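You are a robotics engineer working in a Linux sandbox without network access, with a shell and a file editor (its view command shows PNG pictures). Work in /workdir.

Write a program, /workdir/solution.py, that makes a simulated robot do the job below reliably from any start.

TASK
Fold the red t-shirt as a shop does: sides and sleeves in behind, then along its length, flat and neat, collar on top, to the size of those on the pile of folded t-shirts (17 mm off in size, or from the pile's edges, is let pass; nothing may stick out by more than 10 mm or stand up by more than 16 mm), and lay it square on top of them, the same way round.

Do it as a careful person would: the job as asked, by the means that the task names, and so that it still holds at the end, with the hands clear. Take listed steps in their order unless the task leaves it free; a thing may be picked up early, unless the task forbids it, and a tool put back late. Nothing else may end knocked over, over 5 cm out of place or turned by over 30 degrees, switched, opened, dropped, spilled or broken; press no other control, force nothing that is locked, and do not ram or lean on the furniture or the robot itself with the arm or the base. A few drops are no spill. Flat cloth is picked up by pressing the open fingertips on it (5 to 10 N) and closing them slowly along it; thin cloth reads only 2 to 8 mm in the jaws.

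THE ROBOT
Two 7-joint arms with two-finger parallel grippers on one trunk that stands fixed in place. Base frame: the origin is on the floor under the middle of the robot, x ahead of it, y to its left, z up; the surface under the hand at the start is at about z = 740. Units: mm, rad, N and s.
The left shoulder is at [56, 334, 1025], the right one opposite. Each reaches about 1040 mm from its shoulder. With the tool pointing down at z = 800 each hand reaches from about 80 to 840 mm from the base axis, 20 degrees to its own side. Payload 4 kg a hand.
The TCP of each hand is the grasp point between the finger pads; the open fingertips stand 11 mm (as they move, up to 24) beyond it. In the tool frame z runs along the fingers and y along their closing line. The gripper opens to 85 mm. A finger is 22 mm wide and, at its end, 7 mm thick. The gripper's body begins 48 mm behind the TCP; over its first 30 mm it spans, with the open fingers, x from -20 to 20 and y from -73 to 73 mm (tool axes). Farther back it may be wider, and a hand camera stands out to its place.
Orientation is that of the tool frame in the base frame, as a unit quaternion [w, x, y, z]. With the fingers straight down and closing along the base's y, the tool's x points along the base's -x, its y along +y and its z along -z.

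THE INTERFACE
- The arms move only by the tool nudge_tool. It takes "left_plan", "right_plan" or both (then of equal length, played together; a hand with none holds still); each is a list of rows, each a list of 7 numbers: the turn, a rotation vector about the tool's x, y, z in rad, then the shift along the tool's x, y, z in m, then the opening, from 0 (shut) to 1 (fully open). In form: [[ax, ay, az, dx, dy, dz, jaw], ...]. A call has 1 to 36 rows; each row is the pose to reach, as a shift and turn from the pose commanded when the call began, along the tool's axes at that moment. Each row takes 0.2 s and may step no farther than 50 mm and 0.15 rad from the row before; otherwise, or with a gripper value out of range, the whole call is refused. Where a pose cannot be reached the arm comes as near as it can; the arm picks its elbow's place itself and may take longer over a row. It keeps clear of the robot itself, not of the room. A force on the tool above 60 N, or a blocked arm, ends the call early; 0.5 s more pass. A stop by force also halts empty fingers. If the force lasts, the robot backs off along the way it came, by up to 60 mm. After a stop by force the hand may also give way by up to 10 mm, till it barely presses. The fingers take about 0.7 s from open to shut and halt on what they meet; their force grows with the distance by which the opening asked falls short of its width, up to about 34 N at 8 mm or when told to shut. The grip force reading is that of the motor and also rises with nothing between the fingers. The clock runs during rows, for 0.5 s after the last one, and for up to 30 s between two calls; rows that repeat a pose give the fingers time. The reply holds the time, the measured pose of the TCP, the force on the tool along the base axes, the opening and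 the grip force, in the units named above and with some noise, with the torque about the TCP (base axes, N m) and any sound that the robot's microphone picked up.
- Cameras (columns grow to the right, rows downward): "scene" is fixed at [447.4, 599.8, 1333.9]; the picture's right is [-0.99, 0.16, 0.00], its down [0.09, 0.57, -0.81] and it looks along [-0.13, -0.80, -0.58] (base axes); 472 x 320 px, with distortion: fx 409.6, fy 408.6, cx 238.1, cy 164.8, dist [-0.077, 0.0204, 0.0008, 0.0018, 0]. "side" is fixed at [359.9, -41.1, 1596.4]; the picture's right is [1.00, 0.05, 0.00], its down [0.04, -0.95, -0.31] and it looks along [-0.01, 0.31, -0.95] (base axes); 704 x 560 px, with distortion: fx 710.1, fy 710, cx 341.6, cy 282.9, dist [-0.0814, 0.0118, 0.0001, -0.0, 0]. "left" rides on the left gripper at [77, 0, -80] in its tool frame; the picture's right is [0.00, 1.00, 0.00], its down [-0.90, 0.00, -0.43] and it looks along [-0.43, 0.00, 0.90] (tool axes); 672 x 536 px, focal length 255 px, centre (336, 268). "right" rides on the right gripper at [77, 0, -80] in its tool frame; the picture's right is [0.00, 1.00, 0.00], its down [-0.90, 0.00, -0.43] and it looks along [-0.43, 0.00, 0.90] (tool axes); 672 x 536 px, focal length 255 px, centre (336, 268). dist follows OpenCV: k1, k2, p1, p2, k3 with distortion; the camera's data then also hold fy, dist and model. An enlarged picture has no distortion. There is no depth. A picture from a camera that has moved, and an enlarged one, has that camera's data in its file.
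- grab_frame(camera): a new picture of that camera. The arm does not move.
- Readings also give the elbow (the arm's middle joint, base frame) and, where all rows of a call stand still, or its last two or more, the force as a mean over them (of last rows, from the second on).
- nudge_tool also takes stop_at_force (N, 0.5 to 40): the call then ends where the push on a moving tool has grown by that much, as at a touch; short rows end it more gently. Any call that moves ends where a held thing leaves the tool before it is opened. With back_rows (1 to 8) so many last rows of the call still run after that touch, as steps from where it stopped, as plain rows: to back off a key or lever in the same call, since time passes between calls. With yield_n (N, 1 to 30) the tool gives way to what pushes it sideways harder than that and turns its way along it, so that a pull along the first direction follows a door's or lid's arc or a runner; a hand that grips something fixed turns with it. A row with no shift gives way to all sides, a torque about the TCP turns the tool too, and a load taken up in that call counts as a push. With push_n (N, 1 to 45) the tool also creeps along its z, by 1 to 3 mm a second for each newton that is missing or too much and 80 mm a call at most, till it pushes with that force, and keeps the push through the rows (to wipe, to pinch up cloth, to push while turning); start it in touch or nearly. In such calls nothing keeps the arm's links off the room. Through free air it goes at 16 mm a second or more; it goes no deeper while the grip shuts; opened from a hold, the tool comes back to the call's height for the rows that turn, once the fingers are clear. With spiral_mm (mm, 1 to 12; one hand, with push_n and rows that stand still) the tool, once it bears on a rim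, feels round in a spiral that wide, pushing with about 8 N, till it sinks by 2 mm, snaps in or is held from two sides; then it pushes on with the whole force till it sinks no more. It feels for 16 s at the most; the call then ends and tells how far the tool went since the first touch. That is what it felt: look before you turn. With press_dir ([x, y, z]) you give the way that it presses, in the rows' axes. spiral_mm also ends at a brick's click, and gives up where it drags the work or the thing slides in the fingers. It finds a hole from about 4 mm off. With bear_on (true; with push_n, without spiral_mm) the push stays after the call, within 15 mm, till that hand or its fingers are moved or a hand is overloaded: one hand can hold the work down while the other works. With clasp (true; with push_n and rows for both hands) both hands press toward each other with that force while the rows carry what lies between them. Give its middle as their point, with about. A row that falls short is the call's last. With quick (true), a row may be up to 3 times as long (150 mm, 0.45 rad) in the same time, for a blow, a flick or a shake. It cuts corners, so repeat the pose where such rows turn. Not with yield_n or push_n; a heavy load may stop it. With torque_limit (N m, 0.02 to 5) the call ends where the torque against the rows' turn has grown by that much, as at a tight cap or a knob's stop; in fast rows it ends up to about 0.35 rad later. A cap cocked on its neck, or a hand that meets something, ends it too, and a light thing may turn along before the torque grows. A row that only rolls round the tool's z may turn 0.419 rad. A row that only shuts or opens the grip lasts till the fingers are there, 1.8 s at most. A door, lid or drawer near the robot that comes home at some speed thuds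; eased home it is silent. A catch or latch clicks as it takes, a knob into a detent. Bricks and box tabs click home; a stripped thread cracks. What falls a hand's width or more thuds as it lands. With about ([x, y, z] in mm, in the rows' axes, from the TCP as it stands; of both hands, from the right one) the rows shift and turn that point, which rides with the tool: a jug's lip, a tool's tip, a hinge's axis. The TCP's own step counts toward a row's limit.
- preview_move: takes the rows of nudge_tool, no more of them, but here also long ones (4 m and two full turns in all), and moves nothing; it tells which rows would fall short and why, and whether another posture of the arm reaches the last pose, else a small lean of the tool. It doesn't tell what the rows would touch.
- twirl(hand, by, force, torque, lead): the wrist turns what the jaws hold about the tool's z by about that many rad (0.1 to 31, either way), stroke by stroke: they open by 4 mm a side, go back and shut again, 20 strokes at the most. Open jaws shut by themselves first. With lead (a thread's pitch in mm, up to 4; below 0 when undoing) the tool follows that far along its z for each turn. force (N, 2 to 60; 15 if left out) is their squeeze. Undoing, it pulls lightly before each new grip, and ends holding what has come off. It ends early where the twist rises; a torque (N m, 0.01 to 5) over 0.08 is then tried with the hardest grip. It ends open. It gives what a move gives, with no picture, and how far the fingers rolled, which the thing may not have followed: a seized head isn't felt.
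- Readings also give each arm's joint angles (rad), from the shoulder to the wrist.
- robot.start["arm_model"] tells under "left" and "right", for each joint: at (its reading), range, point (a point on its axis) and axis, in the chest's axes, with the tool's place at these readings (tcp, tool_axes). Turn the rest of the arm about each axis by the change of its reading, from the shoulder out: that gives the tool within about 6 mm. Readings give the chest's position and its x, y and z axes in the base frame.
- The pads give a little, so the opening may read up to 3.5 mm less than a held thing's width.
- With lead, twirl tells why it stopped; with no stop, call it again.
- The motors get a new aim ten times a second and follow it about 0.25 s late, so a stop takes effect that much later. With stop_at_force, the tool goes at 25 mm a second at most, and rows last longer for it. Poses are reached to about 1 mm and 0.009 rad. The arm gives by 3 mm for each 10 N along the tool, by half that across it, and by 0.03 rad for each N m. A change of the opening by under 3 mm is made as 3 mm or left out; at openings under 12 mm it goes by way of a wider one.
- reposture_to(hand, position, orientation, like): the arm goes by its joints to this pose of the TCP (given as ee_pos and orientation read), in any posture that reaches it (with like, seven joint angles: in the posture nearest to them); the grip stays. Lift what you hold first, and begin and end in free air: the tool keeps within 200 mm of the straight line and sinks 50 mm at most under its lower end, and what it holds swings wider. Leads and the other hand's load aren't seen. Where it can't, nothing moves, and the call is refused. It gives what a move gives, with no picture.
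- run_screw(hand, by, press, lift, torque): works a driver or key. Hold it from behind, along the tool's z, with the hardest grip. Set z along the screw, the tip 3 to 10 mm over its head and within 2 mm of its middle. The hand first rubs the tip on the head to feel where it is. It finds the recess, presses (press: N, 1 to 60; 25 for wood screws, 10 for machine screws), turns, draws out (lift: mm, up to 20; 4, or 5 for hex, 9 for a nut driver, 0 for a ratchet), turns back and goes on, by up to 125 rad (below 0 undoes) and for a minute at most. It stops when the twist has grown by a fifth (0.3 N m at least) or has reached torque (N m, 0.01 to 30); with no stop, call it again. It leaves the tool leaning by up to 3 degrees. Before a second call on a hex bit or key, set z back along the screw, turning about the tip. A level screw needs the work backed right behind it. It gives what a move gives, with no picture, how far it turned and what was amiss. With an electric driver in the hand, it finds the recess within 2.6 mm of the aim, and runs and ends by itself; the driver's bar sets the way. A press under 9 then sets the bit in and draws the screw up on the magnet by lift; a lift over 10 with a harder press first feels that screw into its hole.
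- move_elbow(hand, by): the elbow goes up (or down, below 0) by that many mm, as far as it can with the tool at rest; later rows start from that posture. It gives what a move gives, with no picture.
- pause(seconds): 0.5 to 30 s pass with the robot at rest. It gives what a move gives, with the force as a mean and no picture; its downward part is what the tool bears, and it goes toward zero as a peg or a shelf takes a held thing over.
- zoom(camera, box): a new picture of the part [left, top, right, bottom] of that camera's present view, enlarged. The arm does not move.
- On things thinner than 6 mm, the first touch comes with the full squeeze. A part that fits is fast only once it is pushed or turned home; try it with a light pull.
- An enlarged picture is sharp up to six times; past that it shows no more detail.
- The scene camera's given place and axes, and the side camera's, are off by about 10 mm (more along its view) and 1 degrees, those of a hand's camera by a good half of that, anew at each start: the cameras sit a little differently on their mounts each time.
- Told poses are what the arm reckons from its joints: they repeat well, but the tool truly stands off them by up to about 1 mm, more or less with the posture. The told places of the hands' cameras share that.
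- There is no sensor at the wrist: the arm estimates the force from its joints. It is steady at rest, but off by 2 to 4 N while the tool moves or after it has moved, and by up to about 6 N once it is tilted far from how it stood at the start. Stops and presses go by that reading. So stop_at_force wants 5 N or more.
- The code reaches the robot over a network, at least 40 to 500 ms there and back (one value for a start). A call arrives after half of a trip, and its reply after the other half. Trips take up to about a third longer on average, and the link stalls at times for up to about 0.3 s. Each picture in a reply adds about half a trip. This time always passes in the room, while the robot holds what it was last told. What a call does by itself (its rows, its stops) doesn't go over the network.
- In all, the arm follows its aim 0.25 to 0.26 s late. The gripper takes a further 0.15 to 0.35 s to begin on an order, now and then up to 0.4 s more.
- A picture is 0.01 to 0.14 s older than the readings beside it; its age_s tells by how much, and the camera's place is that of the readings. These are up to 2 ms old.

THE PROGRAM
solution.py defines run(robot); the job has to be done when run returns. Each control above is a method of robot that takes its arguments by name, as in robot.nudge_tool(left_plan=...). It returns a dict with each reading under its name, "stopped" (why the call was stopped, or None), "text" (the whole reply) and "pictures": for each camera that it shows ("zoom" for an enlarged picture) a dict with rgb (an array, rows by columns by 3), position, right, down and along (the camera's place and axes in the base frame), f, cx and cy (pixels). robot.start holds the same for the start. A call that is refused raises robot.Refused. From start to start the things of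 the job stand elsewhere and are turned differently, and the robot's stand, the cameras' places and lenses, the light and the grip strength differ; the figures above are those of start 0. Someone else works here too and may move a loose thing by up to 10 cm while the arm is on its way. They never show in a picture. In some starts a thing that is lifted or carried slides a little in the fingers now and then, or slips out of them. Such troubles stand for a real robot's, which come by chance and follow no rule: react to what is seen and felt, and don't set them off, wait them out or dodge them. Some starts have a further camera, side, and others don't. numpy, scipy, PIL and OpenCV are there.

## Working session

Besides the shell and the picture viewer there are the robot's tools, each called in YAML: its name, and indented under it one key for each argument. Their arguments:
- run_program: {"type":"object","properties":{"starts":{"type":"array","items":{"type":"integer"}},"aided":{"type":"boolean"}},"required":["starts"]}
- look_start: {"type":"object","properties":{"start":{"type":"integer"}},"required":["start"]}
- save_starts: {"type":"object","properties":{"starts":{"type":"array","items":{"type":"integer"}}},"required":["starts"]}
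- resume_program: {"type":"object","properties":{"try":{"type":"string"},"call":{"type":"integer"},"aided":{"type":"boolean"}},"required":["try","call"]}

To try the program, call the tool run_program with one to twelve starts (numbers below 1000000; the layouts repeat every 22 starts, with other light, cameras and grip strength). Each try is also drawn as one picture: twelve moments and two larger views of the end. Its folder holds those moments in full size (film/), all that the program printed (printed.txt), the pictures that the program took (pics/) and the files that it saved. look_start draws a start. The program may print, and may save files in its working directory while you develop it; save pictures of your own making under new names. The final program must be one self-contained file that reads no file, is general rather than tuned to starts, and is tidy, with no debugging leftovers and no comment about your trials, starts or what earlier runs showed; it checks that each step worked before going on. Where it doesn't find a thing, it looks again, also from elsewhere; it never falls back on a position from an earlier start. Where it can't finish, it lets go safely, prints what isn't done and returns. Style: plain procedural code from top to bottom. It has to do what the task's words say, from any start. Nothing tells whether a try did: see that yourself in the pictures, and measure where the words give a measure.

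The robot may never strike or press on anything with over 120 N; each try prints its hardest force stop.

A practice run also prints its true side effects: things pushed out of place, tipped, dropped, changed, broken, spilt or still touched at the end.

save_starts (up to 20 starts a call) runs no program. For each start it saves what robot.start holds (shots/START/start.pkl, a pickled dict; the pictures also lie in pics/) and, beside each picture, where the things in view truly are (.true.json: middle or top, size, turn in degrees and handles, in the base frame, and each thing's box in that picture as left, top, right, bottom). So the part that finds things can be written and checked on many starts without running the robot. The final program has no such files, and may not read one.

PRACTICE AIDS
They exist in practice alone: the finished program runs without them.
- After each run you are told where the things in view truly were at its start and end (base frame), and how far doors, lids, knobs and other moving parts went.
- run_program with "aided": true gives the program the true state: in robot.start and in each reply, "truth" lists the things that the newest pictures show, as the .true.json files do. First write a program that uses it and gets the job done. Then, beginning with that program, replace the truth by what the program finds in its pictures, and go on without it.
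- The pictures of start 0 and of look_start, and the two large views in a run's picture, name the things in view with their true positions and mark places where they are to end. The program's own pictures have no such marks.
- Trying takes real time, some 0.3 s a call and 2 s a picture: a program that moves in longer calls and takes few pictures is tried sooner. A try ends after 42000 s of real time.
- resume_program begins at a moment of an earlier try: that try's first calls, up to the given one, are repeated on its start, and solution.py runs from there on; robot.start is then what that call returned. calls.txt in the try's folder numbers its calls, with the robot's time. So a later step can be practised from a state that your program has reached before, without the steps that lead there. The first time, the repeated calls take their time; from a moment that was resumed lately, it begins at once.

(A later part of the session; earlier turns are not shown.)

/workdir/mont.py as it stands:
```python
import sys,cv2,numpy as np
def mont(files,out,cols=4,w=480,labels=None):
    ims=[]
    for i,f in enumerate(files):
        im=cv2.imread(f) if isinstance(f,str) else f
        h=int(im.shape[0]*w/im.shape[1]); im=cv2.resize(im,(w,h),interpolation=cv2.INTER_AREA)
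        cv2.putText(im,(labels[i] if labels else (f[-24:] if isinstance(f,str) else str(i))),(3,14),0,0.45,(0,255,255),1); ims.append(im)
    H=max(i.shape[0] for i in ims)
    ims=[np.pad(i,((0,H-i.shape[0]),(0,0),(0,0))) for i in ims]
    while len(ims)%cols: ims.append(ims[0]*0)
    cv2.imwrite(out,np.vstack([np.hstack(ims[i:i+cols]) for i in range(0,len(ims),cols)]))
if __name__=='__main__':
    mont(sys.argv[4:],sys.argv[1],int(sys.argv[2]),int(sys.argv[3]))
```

View /workdir/tmp/m1.jpg

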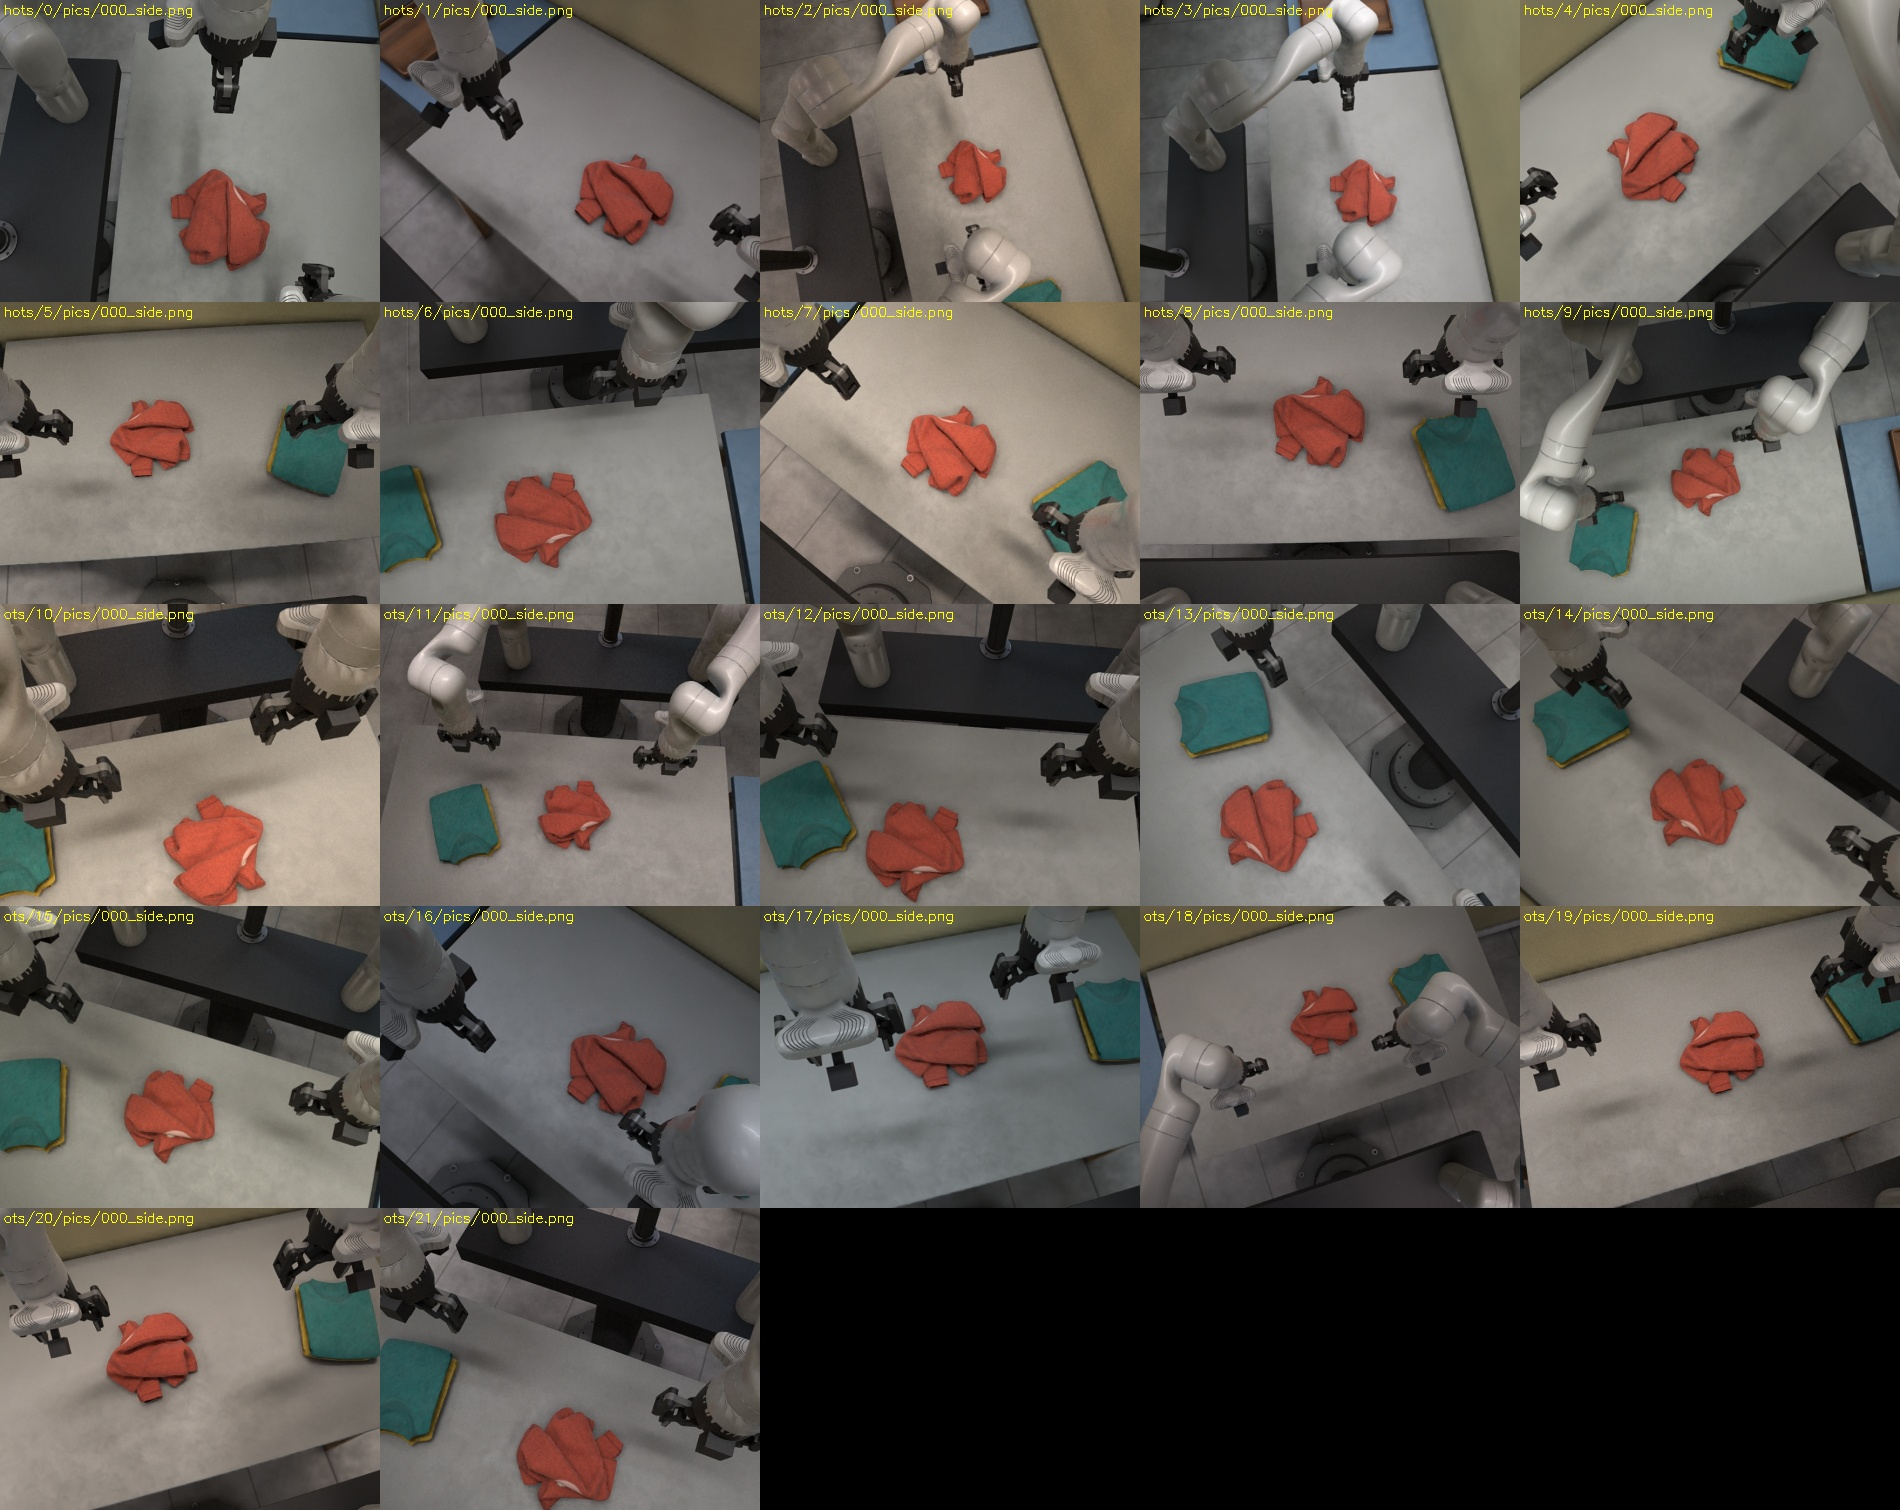

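View /workdir/tmp/m2.jpg

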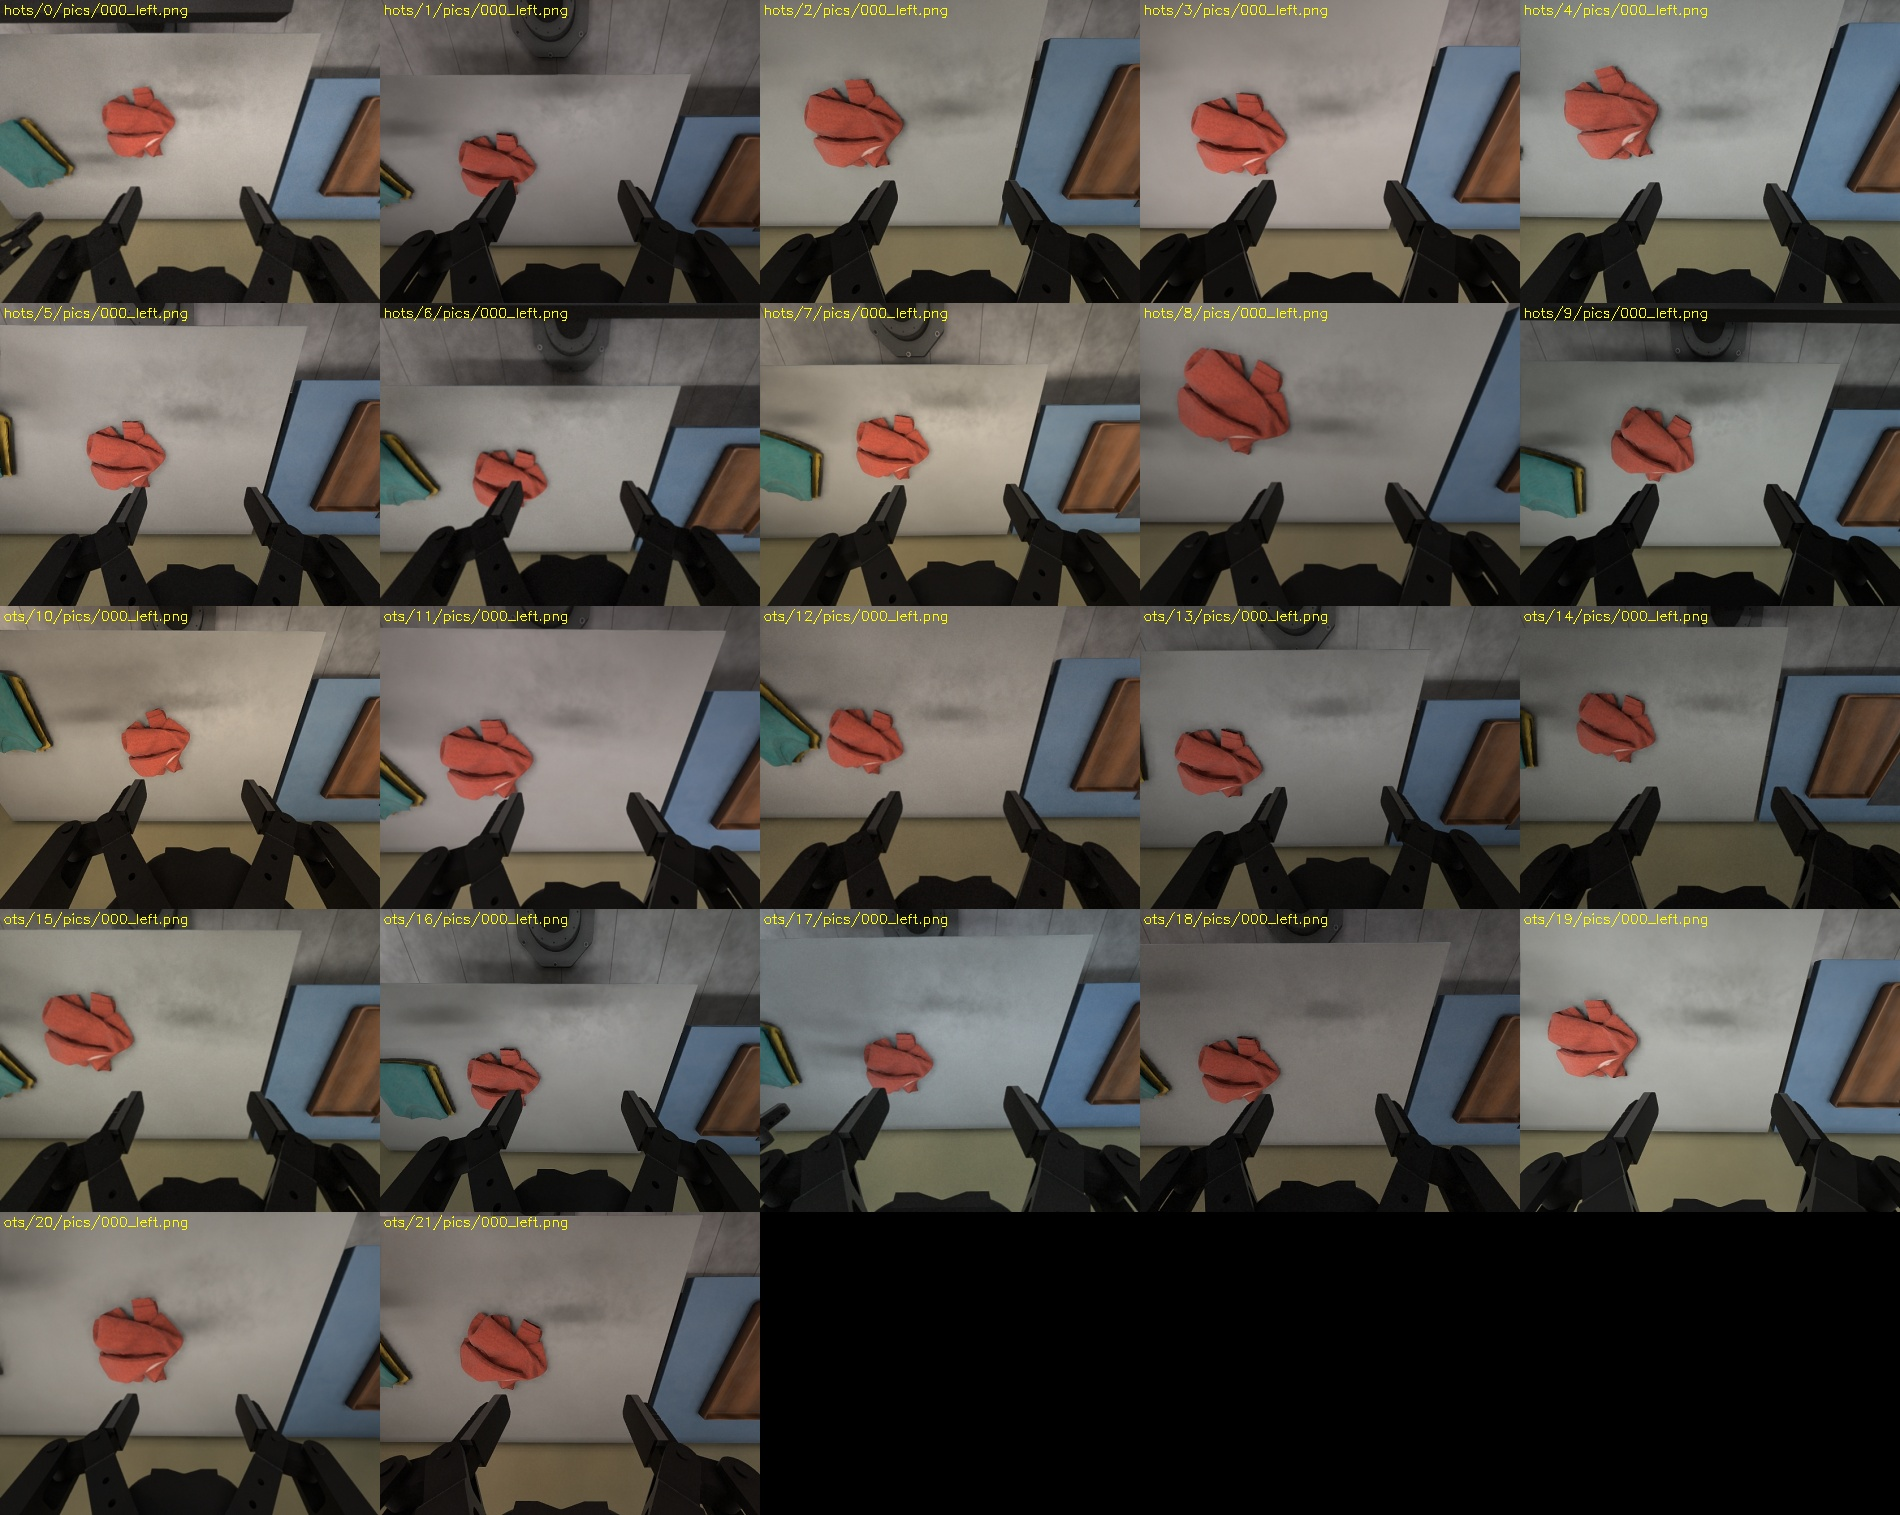

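```bash
cd /workdir; mkdir -p dev; cat > dev/lib0.py <<'E'
import time, pickle
import numpy as np, cv2
from scipy.spatial.transform import Rotation as Rot, Slerp
np.set_printoptions(precision=1, suppress=True, linewidth=200)
HANDS=('left','right')
S={}
def rot(q): return Rot.from_quat([q[1],q[2],q[3],q[0]])
def note(r):
    S['last']=r
    for h in HANDS:
        if h+'_ee_pos' in r:
            S[h]['p']=np.array(r[h+'_ee_pos'],float); S[h]['R']=rot(r[h+'_orientation'])
    return r
def begin(robot):
    S['robot']=robot; S['n']=0
    for h in HANDS:
        w=robot.start[h+'_gripper_width']
        S[h]={'jaw':0.0 if w<12 else min(1,w/85)}
    note(robot.start)
def down(yaw=0,lean=0,lean_dir=0):
    """tool pointing down, turned by yaw (deg) about z; fingers lean by lean toward azimuth lean_dir"""
    R=Rot.from_euler('z',yaw,degrees=True)*Rot.from_quat([0,1,0,0])
    a=np.radians(lean_dir)
    return Rot.from_rotvec(np.radians(lean)*np.array([np.sin(a),-np.cos(a),0]))*R
def show(tag=''):
    r=S['last']
    print(tag,'t=%.1f'%r['time_s'],*[f"| {h[0]} {np.array(r[h+'_ee_pos'])} F{np.array(r[h+'_ft_force'])} w{r[h+'_gripper_width']} g{r[h+'_grasp_force']}" for h in HANDS],r['stopped'] or '')
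def play(paths,**kw):
    n=len(next(iter(paths.values())))
    for i in range(0,n,36):
        args={}
        for h,path in paths.items():
            p0,R0=S[h]['p'],S[h]['R']
            args[h+'_plan']=[[*map(float,(R0.inv()*R).as_rotvec()),*map(float,R0.inv().apply(p-p0)/1000),float(j)] for p,R,j in path[i:i+36]]
            S[h]['jaw']=path[i:i+36][-1][2]
        r=note(S['robot'].nudge_tool(**args,**kw))
        if r['stopped']: break
    return r
def legs(ways,step=40,turn=0.13):
    """ways: hand -> list of (p,R,jaw), None keeps"""
    cur={h:(S[h]['p'],S[h]['R'],S[h]['jaw']) for h in ways}
    out={h:[] for h in ways}
    for k in range(max(map(len,ways.values()))):
        nxt={}
        for h,w in ways.items():
            t=tuple(w[min(k,len(w)-1)]); t=t+(None,)*(3-len(t))
            nxt[h]=(cur[h][0] if t[0] is None else np.array(t[0],float),cur[h][1] if t[1] is None else t[1],cur[h][2] if t[2] is None else t[2])
        st=step[k] if isinstance(step,(list,tuple)) else step
        n=max(1,*[int(np.ceil(max(np.linalg.norm(nxt[h][0]-cur[h][0])/st,(cur[h][1].inv()*nxt[h][1]).magnitude()/turn))) for h in ways])
        for h in ways:
            rv=(cur[h][1].inv()*nxt[h][1]).as_rotvec()
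            for i in range(1,n+1):
                out[h].append((cur[h][0]+(nxt[h][0]-cur[h][0])*i/n,cur[h][1]*Rot.from_rotvec(rv*i/n),cur[h][2]+(nxt[h][2]-cur[h][2])*i/n))
        cur=nxt
    return out
def go(step=40,turn=0.13,opts={},**ways):
    ways={h:(w if isinstance(w,list) else [w]) for h,w in ways.items()}
    return play(legs(ways,step,turn),**opts)
def snap(cam,tag=''):
    r=S['robot'].grab_frame(camera=cam); p=r['pictures'][cam]
    S['n']+=1
    if 'truth' in r:
        for t in r['truth']:
            if 'red' in t['name']: print('  truth',tag,{k:v for k,v in t.items() if k not in('name','box')})
    return p
E
cat > dev/e1.py <<'E'
def run(robot):
    begin(robot)
    print(robot.start.get('truth'))
    t=time.time()
    r=go(left=([438,69,950],down(0)),right=([540,-300,950],down(0))); show(); print(r['text'], r.keys(), r['pictures'].keys(), time.time()-t)
    p=snap('left'); p=snap('right'); print(time.time()-t)
    r=robot.zoom(camera='left',box=[200,50,480,300]); print(r['text'],{k:(v if k!='rgb' else v.shape) for k,v in r['pictures']['zoom'].items()})
    r=robot.zoom(camera='right',box=[150,20,520,320])
    r=robot.zoom(camera='side',box=[300,300,520,520])
    print(time.time()-t)
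    r=robot.pause(seconds=5); print(r['text'],time.time()-t)
    print(robot.preview_move(left_plan=[[0,0,0,0,0,-0.4,1],[0,0,0,0,0,-0.5,1],[0,0,0,0,0,-0.6,1],[0,0,0,0,0,-0.7,1]]))
E
cat dev/lib0.py dev/e1.py > solution.py
```

```text
(no output)
```

run_program:
  starts: [0]
  aided: true

```text
start 0: the program ran to its end; ended at 11 s after 8 calls; force stops 0; side effects: none; picture: runs/003_start0/film.png
truly, at the start (base frame, mm): red t-shirt middle [438.0, 69.0, 762.0], its own corners (two of the hem, then the upper outer ends) [[389.0, 51.0, 745.0], [405.0, 64.0, 742.0], [487.0, 21.0, 741.0], [338.0, 126.0, 741.0]], the middle of its top edge [475.0, 122.0, 742.0], 23% lying open; folded teal t-shirt middle [531.0, -301.0, 771.0], turned -65.0 degrees; folded yellow t-shirt middle [538.0, -295.0, 750.0], turned -68.0 degrees
truly, at the end (base frame, mm): red t-shirt middle [438.0, 69.0, 762.0], its own corners (two of the hem, then the upper outer ends) [[389.0, 51.0, 745.0], [405.0, 64.0, 742.0], [487.0, 21.0, 741.0], [338.0, 126.0, 741.0]], the middle of its top edge [475.0, 122.0, 742.0], 23% lying open; folded teal t-shirt middle [531.0, -301.0, 771.0], turned -65.0 degrees; folded yellow t-shirt middle [538.0, -295.0, 750.0], turned -68.0 degrees
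122.0, 742.0]}
  truth  {'centre': [438.0, 69.0, 762.0], 'corners': [[319.0, 115.0, 755.0], [375.0, -24.0, 742.0], [529.0, 29.0, 750.0], [419.0, 182.0, 760.0]], 'top_z': 810.0, 'own_corners': [[389.0, 51.0, 745.0], [405.0, 64.0, 742.0], [487.0, 21.0, 741.0], [338.0, 126.0, 741.0]], 'lies_open': 0.23, 'neck': [475.0, 122.0, 742.0]}
2.9265990257263184
2.14 times; it has an f, cx and cy of its own {'position': array([ 361.7,   69. , 1029.4]), 'right': array([-0.,  1., -0.]), 'down': array([0.9, 0. , 0.4]), 'along': array([ 0.4, -0. , -0.9]), 'f': 546.1, 'cx': 327.4, 'cy': 467.4, 'age_s': 0.035, 'rgb': (536, 672, 3)}
5.129925489425659
time_s: 10.6
left_ee_pos: [438.6, 69.8, 949.8]
left_orientation: [0.001, 0.0, 1.0, -0.001]
left_ft_force: [-0.2, 0.4, -0.5]
left_mean force: [-0.01, 0.42, -0.39]
left_moment: [-0.23, 0.0, -0.03]
left_gripper_width: 85.2
left_grasp_force: 0.1
left_joint angles: [-0.096, 0.813, -1.302, 1.583, 0.798, 1.365, 1.845]
left_elbow: [359.0, 369.0, 1317.9]
right_ee_pos: [540.2, -300.1, 950.2]
right_orientation: [0.0, -0.001, 1.0, 0.0]
right_ft_force: [3.0, 0.0, -0.5]
right_mean force: [3.02, 0.1, -0.57]
right_moment: [-0.18, 0.3, -0.26]
right_gripper_width: 85.2
right_grasp_force: 0.0
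right_joint angles: [-0.283, 0.555, -0.548, 1.517, 0.304, 1.157, 2.822]
right_elbow: [268.0, -396.9, 1383.9]
chest position: [0.2, -0.1, 1024.9]
chest axes: [[1.0, 0.0, 0.0], [0.0, 1.0, 0.0], [0.0, 0.0, 1.0]] 8.09176516532898
{'stopped': None, 'text': 'left hand would fall short: row 1, 2, 3, 4 (row 1: joint 6 at its end (1 is at the shoulder); short by 100.0 mm and 0.035 rad; no clear posture reaches the last pose from here)', 'left hand would fall short': 'row 1, 2, 3, 4 (row 1: joint 6 at its end (1 is at the shoulder); short by 100.0 mm and 0.035 rad; no clear posture reaches the last pose from here)', 'truth': [{'name': 'red t-shirt', 'centre': [438.0, 69.0, 762.0], 'corners': [[319.0, 115.0, 755.0], [375.0, -24.0, 742.0], [529.0, 29.0, 750.0], [419.0, 182.0, 760.0]], 'top_z': 810.0, 'own_corners': [[389.0, 51.0, 745.0], [405.0, 64.0, 742.0], [487.0, 21.0, 741.0], [338.0, 126.0, 741.0]], 'lies_open': 0.23, 'neck': [475.0, 122.0, 742.0]}, {'name': 'folded teal t-shirt', 'centre': [531.0, -301.0, 771.0], 'size': [189.0, 229.0, 21.0], 'yaw': -65.0, 'tilt': 0, 'foot_top_z': [761.0, 782.0]}, {'name': 'folded yellow t-shirt', 'centre': [538.0, -295.0, 750.0], 'size': [189.0, 229.0, 21.0], 'yaw': -68.0, 'tilt': 0, 'foot_top_z': [738.0, 762.0]}], 'pictures': {}}
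```

```bash
cd /workdir; ls -R runs | head -60; cat runs/003_start0/calls.txt | cut -c1-300; head -c 3000 runs/003_start0/printed.txt; python3 mont.py tmp/m.jpg 3 660 runs/003_start0/pics/*.png
```

```text
runs:
003_start0

runs/003_start0:
calls.txt
film
film.png
pics
printed.txt
solution.py

runs/003_start0/film:
00_0s.png
01_0s.png
02_0s.png
03_11s.png
04_11s.png
05_11s.png
06_11s.png
07_11s.png
08_11s.png
09_11s.png
10_11s.png
11_11s.png

runs/003_start0/pics:
000_left.json
000_left.png
000_right.json
000_right.png
000_scene.json
000_scene.png
000_side.json
000_side.png
002_left.json
002_left.png
003_right.json
003_right.png
004_zoom.json
004_zoom.png
005_zoom.json
005_zoom.png
006_zoom.json
006_zoom.png
1 2.6 s nudge_tool
2 2.9 s grab_frame
3 3.4 s grab_frame
4 3.8 s zoom
5 4.2 s zoom
6 4.6 s zoom
7 10.6 s pause
8 10.9 s preview_move
[{'name': 'red t-shirt', 'centre': [438.0, 69.0, 762.0], 'corners': [[319.0, 115.0, 755.0], [375.0, -24.0, 742.0], [529.0, 29.0, 750.0], [419.0, 182.0, 760.0]], 'top_z': 810.0, 'own_corners': [[389.0, 51.0, 745.0], [405.0, 64.0, 742.0], [487.0, 21.0, 741.0], [338.0, 126.0, 741.0]], 'lies_open': 0.23, 'neck': [475.0, 122.0, 742.0]}, {'name': 'folded teal t-shirt', 'centre': [531.0, -301.0, 771.0], 'size': [189.0, 229.0, 21.0], 'yaw': -65.0, 'tilt': 0, 'foot_top_z': [761.0, 782.0]}, {'name': 'folded yellow t-shirt', 'centre': [538.0, -295.0, 750.0], 'size': [189.0, 229.0, 21.0], 'yaw': -68.0, 'tilt': 0, 'foot_top_z': [738.0, 762.0]}]
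 t=2.6 | l [438.6  69.8 949.8] F[ 0.1  0.4 -0.4] w85.2 g0.0 | r [ 540.2 -300.2  950.3] F[ 3.   0.1 -0.6] w85.2 g0.0 
time_s: 2.6
left_ee_pos: [438.6, 69.8, 949.8]
left_orientation: [0.001, 0.0, 1.0, -0.001]
left_ft_force: [0.1, 0.4, -0.4]
left_moment: [-0.22, 0.03, -0.01]
left_gripper_width: 85.2
left_grasp_force: 0.0
left_joint angles: [-0.096, 0.813, -1.302, 1.585, 0.798, 1.365, 1.845]
left_elbow: [359.0, 369.0, 1317.9]
right_ee_pos: [540.2, -300.2, 950.3]
right_orientation: [0.0, -0.001, 1.0, 0.0]
right_ft_force: [3.0, 0.1, -0.6]
right_moment: [-0.2, 0.34, -0.25]
right_gripper_width: 85.2
right_grasp_force: 0.0
right_joint angles: [-0.283, 0.555, -0.548, 1.517, 0.304, 1.157, 2.822]
right_elbow: [268.0, -396.9, 1383.9]
left joints allow a turn about the tool's z of: [1.571, -6.283]
right joints allow a turn about the tool's z of: [6.283, -0.873]
chest position: [0.2, -0.1, 1024.9]
chest axes: [[1.0, 0.0, 0.0], [0.0, 1.0, 0.0], [0.0, 0.0, 1.0]] dict_keys(['stopped', 'text', 'time_s', 'left_ee_pos', 'left_orientation', 'left_ft_force', 'left_moment', 'left_gripper_width', 'left_grasp_force', 'left_joint angles', 'left_elbow', 'right_ee_pos', 'right_orientation', 'right_ft_force', 'right_moment', 'right_gripper_width', 'right_grasp_force', 'right_joint angles', 'right_elbow', "left joints allow a turn about the tool's z of", "right joints allow a turn about the tool's z of", 'chest position', 'chest axes', 'truth', 'pictures']) dict_keys([]) 1.55796480178833
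  truth  {'centre': [438.0, 69.0, 762.0], 'corners': [[319.0, 115.0, 755.0], [375.0, -24.0, 742.0], [529.0, 29.0, 750.0], [419.0, 182.0, 760.0]], 'top_z': 810.0, 'own_corners': [[389.0, 51.0, 745.0], [405.0, 64.0, 742.0], [487.0, 21.0, 741.0], [338.0, 126.0, 741.0]], 'lies_open': 0.23, 'neck': [475.0, 122.0, 742.0]}
  truth  {'centre': [438.0, 69.0, 762.0], 'corners': [[319.0, 115.0, 755.0], [375.0, -24.0, 742.0], [529.0, 29.0, 750.0], [419.0, 182.0, 760.0]], 'top_z': 810.0, 'own_corners': [[389.0, 51.0, 745.0], [405.0, 64.0, 742.0], [487.0, 21.0, 741.0], [338.0, 126.0, 741.0]], 'lies_open': 0.23, 'neck': [475.0, 122.0, 742.0]}
2.9265990257263184
2.14 times; it has an f, cx and cy of its own {'position': array([ 361.7,   69. , 1029.4]), 'right': array([-0.,  1., -0.]), 'down': array([0.9, 0. , 0.4]), 'along': array([ 0.4, -0. , -0.9]), 'f': 546.1, 'cx': 327.4, 'cy':
```

View /workdir/tmp/m.jpg

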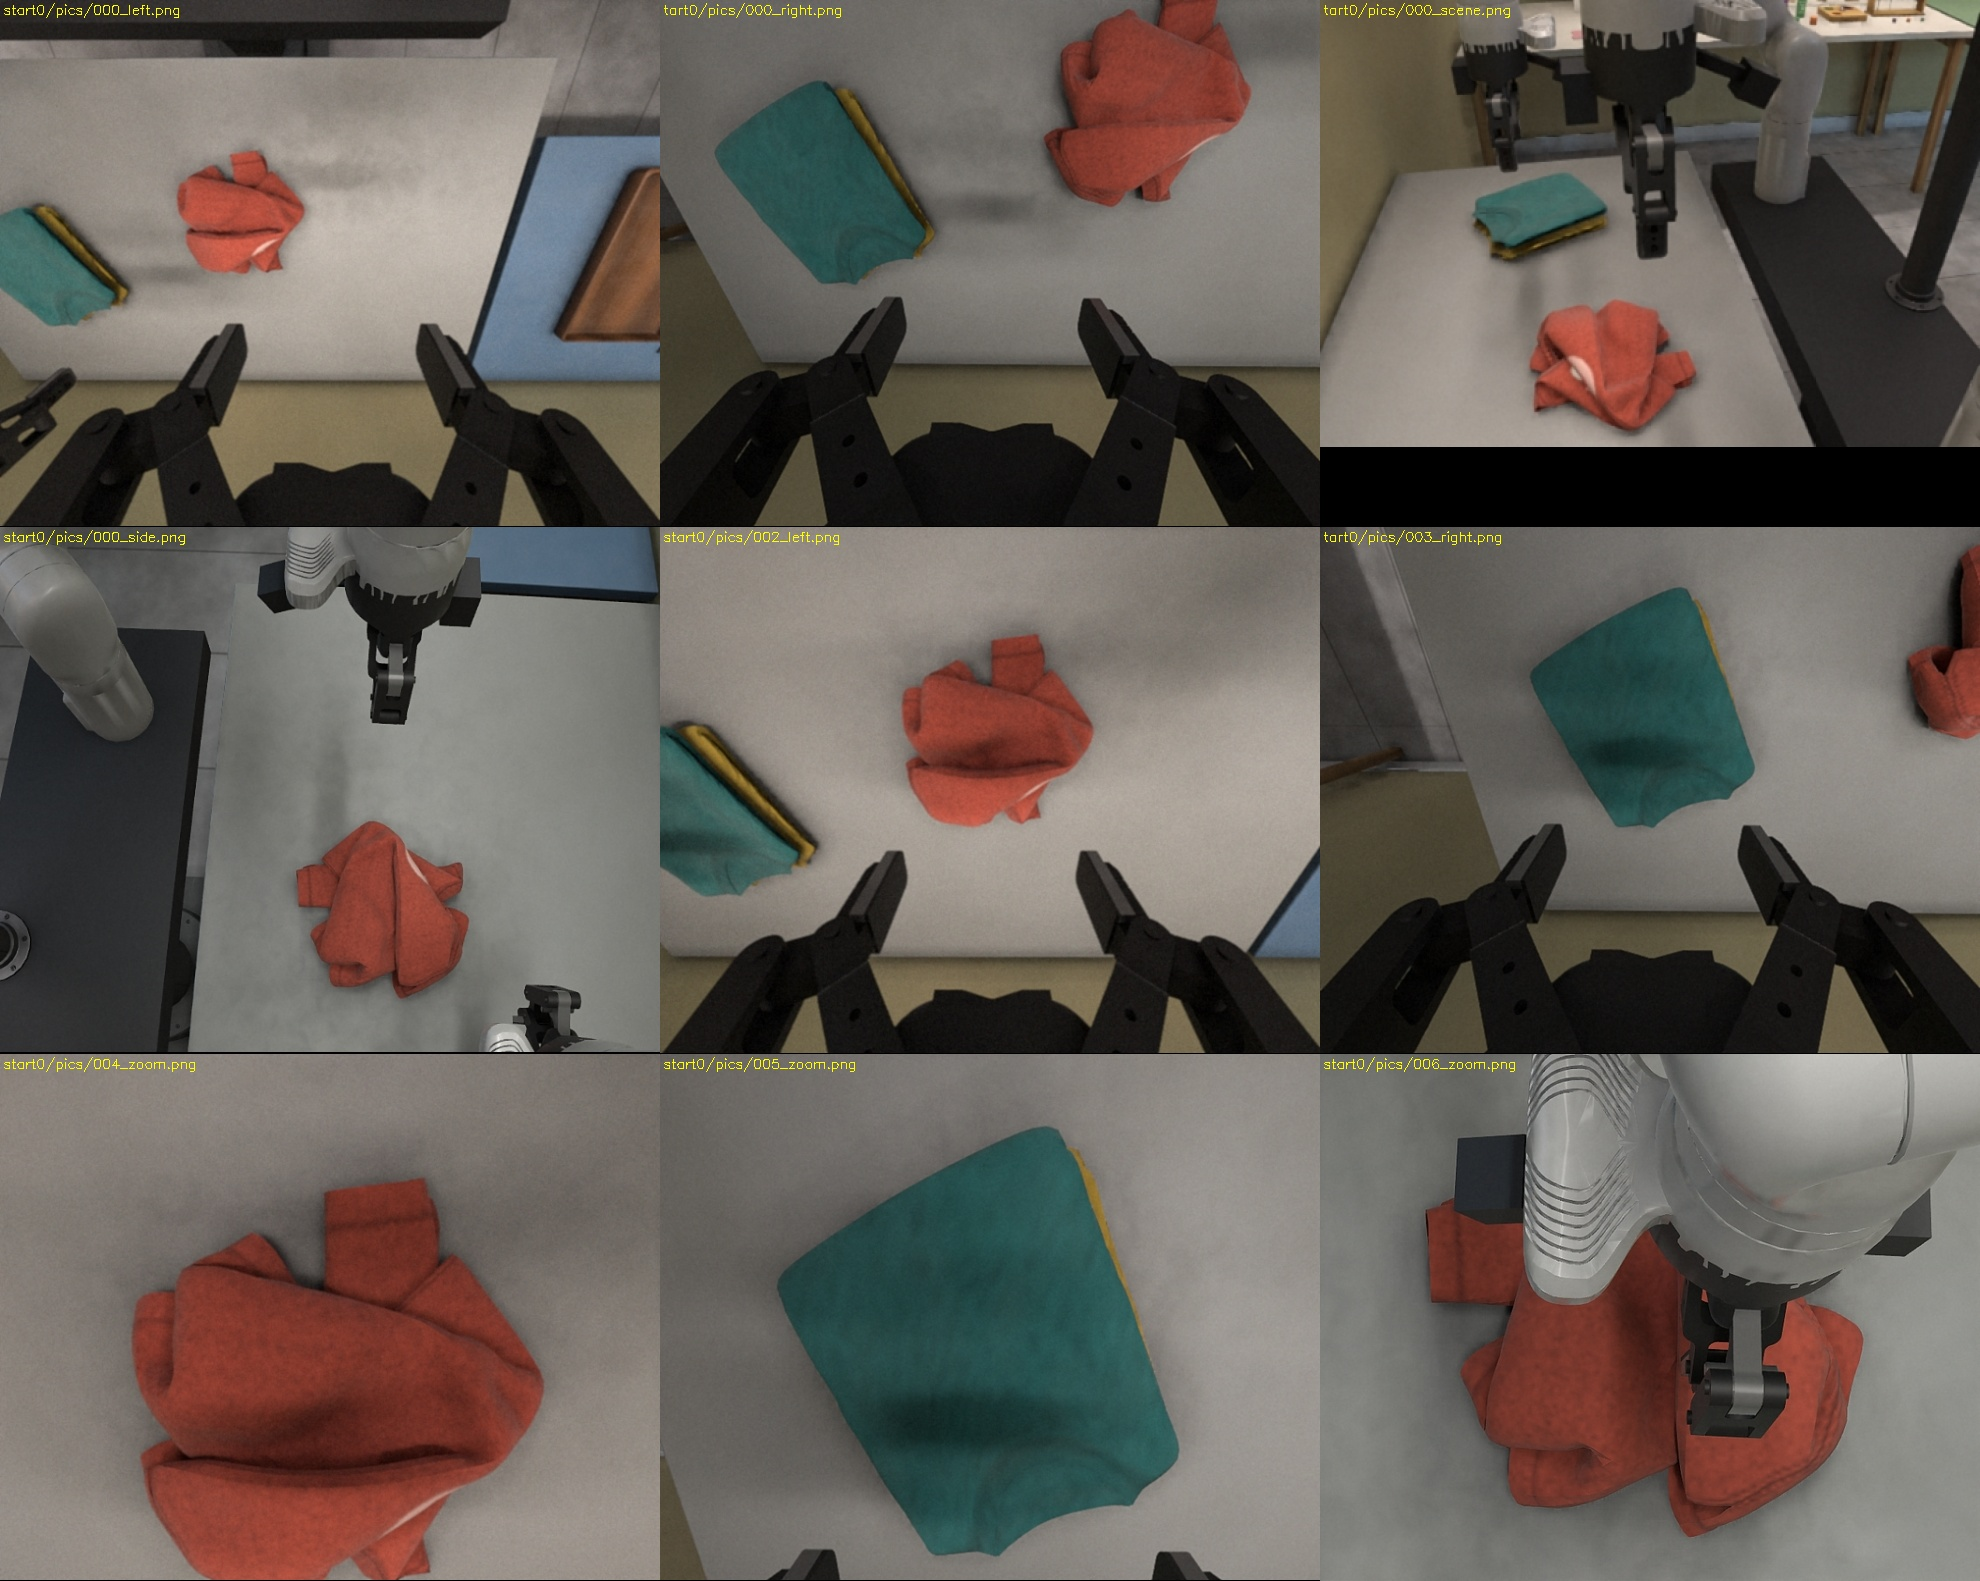

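```bash
cd /workdir; cat > dev/vis0.py <<'E'
def project(pic,P):
    d=np.asarray(P,float)-pic['position']; z=d@pic['along']; zz=np.maximum(z,1)
    x=d@pic['right']/zz; y=d@pic['down']/zz; ok=z>1
    if pic.get('dist') is not None:
        k1,k2,p1,p2,k3=pic['dist']; r2=x*x+y*y; k=1+r2*(k1+r2*(k2+r2*k3)); ok=ok&(r2<1.5)
        x,y=x*k+2*p1*x*y+p2*(r2+2*x*x),y*k+p1*(r2+2*y*y)+2*p2*x*y
    return np.where(ok,pic['f']*x+pic['cx'],-1e4),np.where(ok,pic.get('fy',pic['f'])*y+pic['cy'],-1e4)
def ortho(pic,z=742,x0=1100,x1=50,y0=700,y1=-1000,res=2):
    X,Y=np.meshgrid(np.arange(x0,x1,-res),np.arange(y0,y1,-res),indexing='ij')
    u,v=project(pic,np.dstack([X,Y,np.full(X.shape,z)]))
    return cv2.remap(pic['rgb'],(u-0.5).astype('f4'),(v-0.5).astype('f4'),cv2.INTER_LINEAR)
E
cat > tools.py <<'E'
import json,pickle,glob,os,sys,numpy as np,cv2
from mont import mont
np.set_printoptions(precision=1, suppress=True, linewidth=200)
exec(open('/workdir/dev/vis0.py').read())
def load(f):
    p=json.load(open(f[:-4]+'.json')); p={k:(np.array(v) if isinstance(v,list) else v) for k,v in p.items()}
    p['rgb']=cv2.imread(f)[...,::-1].copy(); return p
def grid(im,x0,y0,res,step=100):
    im=im.copy()
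    for x in range(0,1200,step):
        r=int((x0-x)/res); cv2.line(im,(0,r),(im.shape[1],r),(90,90,90),1); cv2.putText(im,str(x),(0,r),0,0.45,(0,255,0),1)
    for y in range(-1000,800,step):
        c=int((y0-y)/res); cv2.line(im,(c,0),(c,im.shape[0]),(90,90,90),1); cv2.putText(im,str(y),(c,im.shape[0]-3),0,0.45,(0,255,0),1)
    return im
E
python3 -c "
from tools import *
ims=[]
for s in range(22):
    o=None
    for c in ['scene','side','right','left']:
        p=load(f'shots/{s}/pics/000_{c}.png'); im=ortho(p,740,res=3)
        o=im if o is None else np.where((im.max(2)>55)[...,None],im,o)
    ims.append(grid(o[...,::-1],1100,700,3,200))
mont(ims,'tmp/m.jpg',4,500)
"
```

```text
(no output)
```

View /workdir/tmp/m.jpg

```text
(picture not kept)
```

```bash
cd /workdir; cat > dev/e2.py <<'E'
def run(robot):
    begin(robot); t=time.time()
    go(left=[([345,100,900],down(0),0.5),([345,100,785])],right=([500,-300,1000],down(0))); show('above')
    go(left=([345,100,745],),step=5,opts=dict(stop_at_force=6)); show('touch'); print(S['last']['text'][-300:])
    p,R=S['left']['p'],S['left']['R']
    play({'left':[(p,R,j) for j in [0.5,0.5,0.4,0.3,0.2,0.1,0,0]]},push_n=7); show('pinch'); print(S['last']['text'][-300:])
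    snap('left'); print(time.time()-t)
    go(left=([380,100,1000],)); show('up'); snap('scene');print(time.time()-t)
    go(left=([420,100,1280],down(0,30,-30))); show('up'); snap('scene');print(time.time()-t)
    go(right=([500,-300,1000],down(70,50,100))); show('look'); snap('right'); snap('left'); print(time.time()-t)
E
cat dev/lib0.py dev/e2.py > solution.py
```

```text
(no output)
```

run_program:
  starts: [0]
  aided: true

```text
start 0: the program crashed; ended at 0 s after 0 calls; force stops 0; side effects: none; picture: runs/004_start0/film.png
truly, at the start (base frame, mm): red t-shirt middle [438.0, 69.0, 762.0], its own corners (two of the hem, then the upper outer ends) [[389.0, 51.0, 745.0], [405.0, 64.0, 742.0], [487.0, 21.0, 741.0], [338.0, 126.0, 741.0]], the middle of its top edge [475.0, 122.0, 742.0], 23% lying open; folded teal t-shirt middle [531.0, -301.0, 771.0], turned -65.0 degrees; folded yellow t-shirt middle [538.0, -295.0, 750.0], turned -68.0 degrees
truly, at the end (base frame, mm): red t-shirt middle [438.0, 69.0, 762.0], its own corners (two of the hem, then the upper outer ends) [[389.0, 51.0, 745.0], [405.0, 64.0, 742.0], [487.0, 21.0, 741.0], [338.0, 126.0, 741.0]], the middle of its top edge [475.0, 122.0, 742.0], 23% lying open; folded teal t-shirt middle [531.0, -301.0, 771.0], turned -65.0 degrees; folded yellow t-shirt middle [538.0, -295.0, 750.0], turned -68.0 degrees
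Traceback (most recent call last):
  File "solution.py", line 68, in run
    go(left=[([345,100,900],down(0),0.5),([345,100,785])],right=([500,-300,1000],down(0))); show('above')
    ~~^^^^^^^^^^^^^^^^^^^^^^^^^^^^^^^^^^^^^^^^^^^^^^^^^^^^^^^^^^^^^^^^^^^^^^^^^^^^^^^^^^^^
  File "solution.py", line 58, in go
    return play(legs(ways,step,turn),**opts)
                ~~~~^^^^^^^^^^^^^^^^
  File "solution.py", line 49, in legs
    n=max(1,*[int(np.ceil(max(np.linalg.norm(nxt[h][0]-cur[h][0])/st,(cur[h][1].inv()*nxt[h][1]).magnitude()/turn))) for h in ways])
                                                                      ~~~~~~~~~~~~~~~^~~~~~~~~~
TypeError: Argument 'other' has incorrect type (expected scipy.spatial.transform._rotation.Rotation, got int)
```

```bash
cd /workdir; cat > last.sh <<'E'
#!/bin/bash
# montage of the newest run's own pictures
d=$(ls -d runs/* | sort -V | tail -1); echo $d; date; cut -c1-${3:-330} $d/printed.txt
python3 mont.py tmp/m.jpg ${1:-3} ${2:-500} $(ls $d/pics/*.png | grep -v /000_)
E
chmod +x last.sh; ./last.sh
```

```text
runs/004_start0
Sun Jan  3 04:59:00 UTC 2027
Traceback (most recent call last):
  File "solution.py", line 68, in run
    go(left=[([345,100,900],down(0),0.5),([345,100,785])],right=([500,-300,1000],down(0))); show('above')
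    ~~^^^^^^^^^^^^^^^^^^^^^^^^^^^^^^^^^^^^^^^^^^^^^^^^^^^^^^^^^^^^^^^^^^^^^^^^^^^^^^^^^^^^
  File "solution.py", line 58, in go
    return play(legs(ways,step,turn),**opts)
                ~~~~^^^^^^^^^^^^^^^^
  File "solution.py", line 49, in legs
    n=max(1,*[int(np.ceil(max(np.linalg.norm(nxt[h][0]-cur[h][0])/st,(cur[h][1].inv()*nxt[h][1]).magnitude()/turn))) for h in ways])
                                                                      ~~~~~~~~~~~~~~~^~~~~~~~~~
TypeError: Argument 'other' has incorrect type (expected scipy.spatial.transform._rotation.Rotation, got int)Traceback (most recent call last):
  File "/workdir/mont.py", line 13, in <module>
    mont(sys.argv[4:],sys.argv[1],int(sys.argv[2]),int(sys.argv[3]))
    ~~~~^^^^^^^^^^^^^^^^^^^^^^^^^^^^^^^^^^^^^^^^^^^^^^^^^^^^^^^^^^^^
  File "/workdir/mont.py", line 8, in mont
    H=max(i.shape[0] for i in ims)
ValueError: max() iterable argument is empty
```

View /workdir/tmp/m.jpg

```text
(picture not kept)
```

```bash
cd /workdir; sed -i 's/(\[345,100,785\])/([345,100,785],)/' dev/e2.py; sed -i 's/^d=\$/rm -f tmp\/m.jpg; d=$/' last.sh; cat dev/lib0.py dev/e2.py > solution.py
```

```text
(no output)
```

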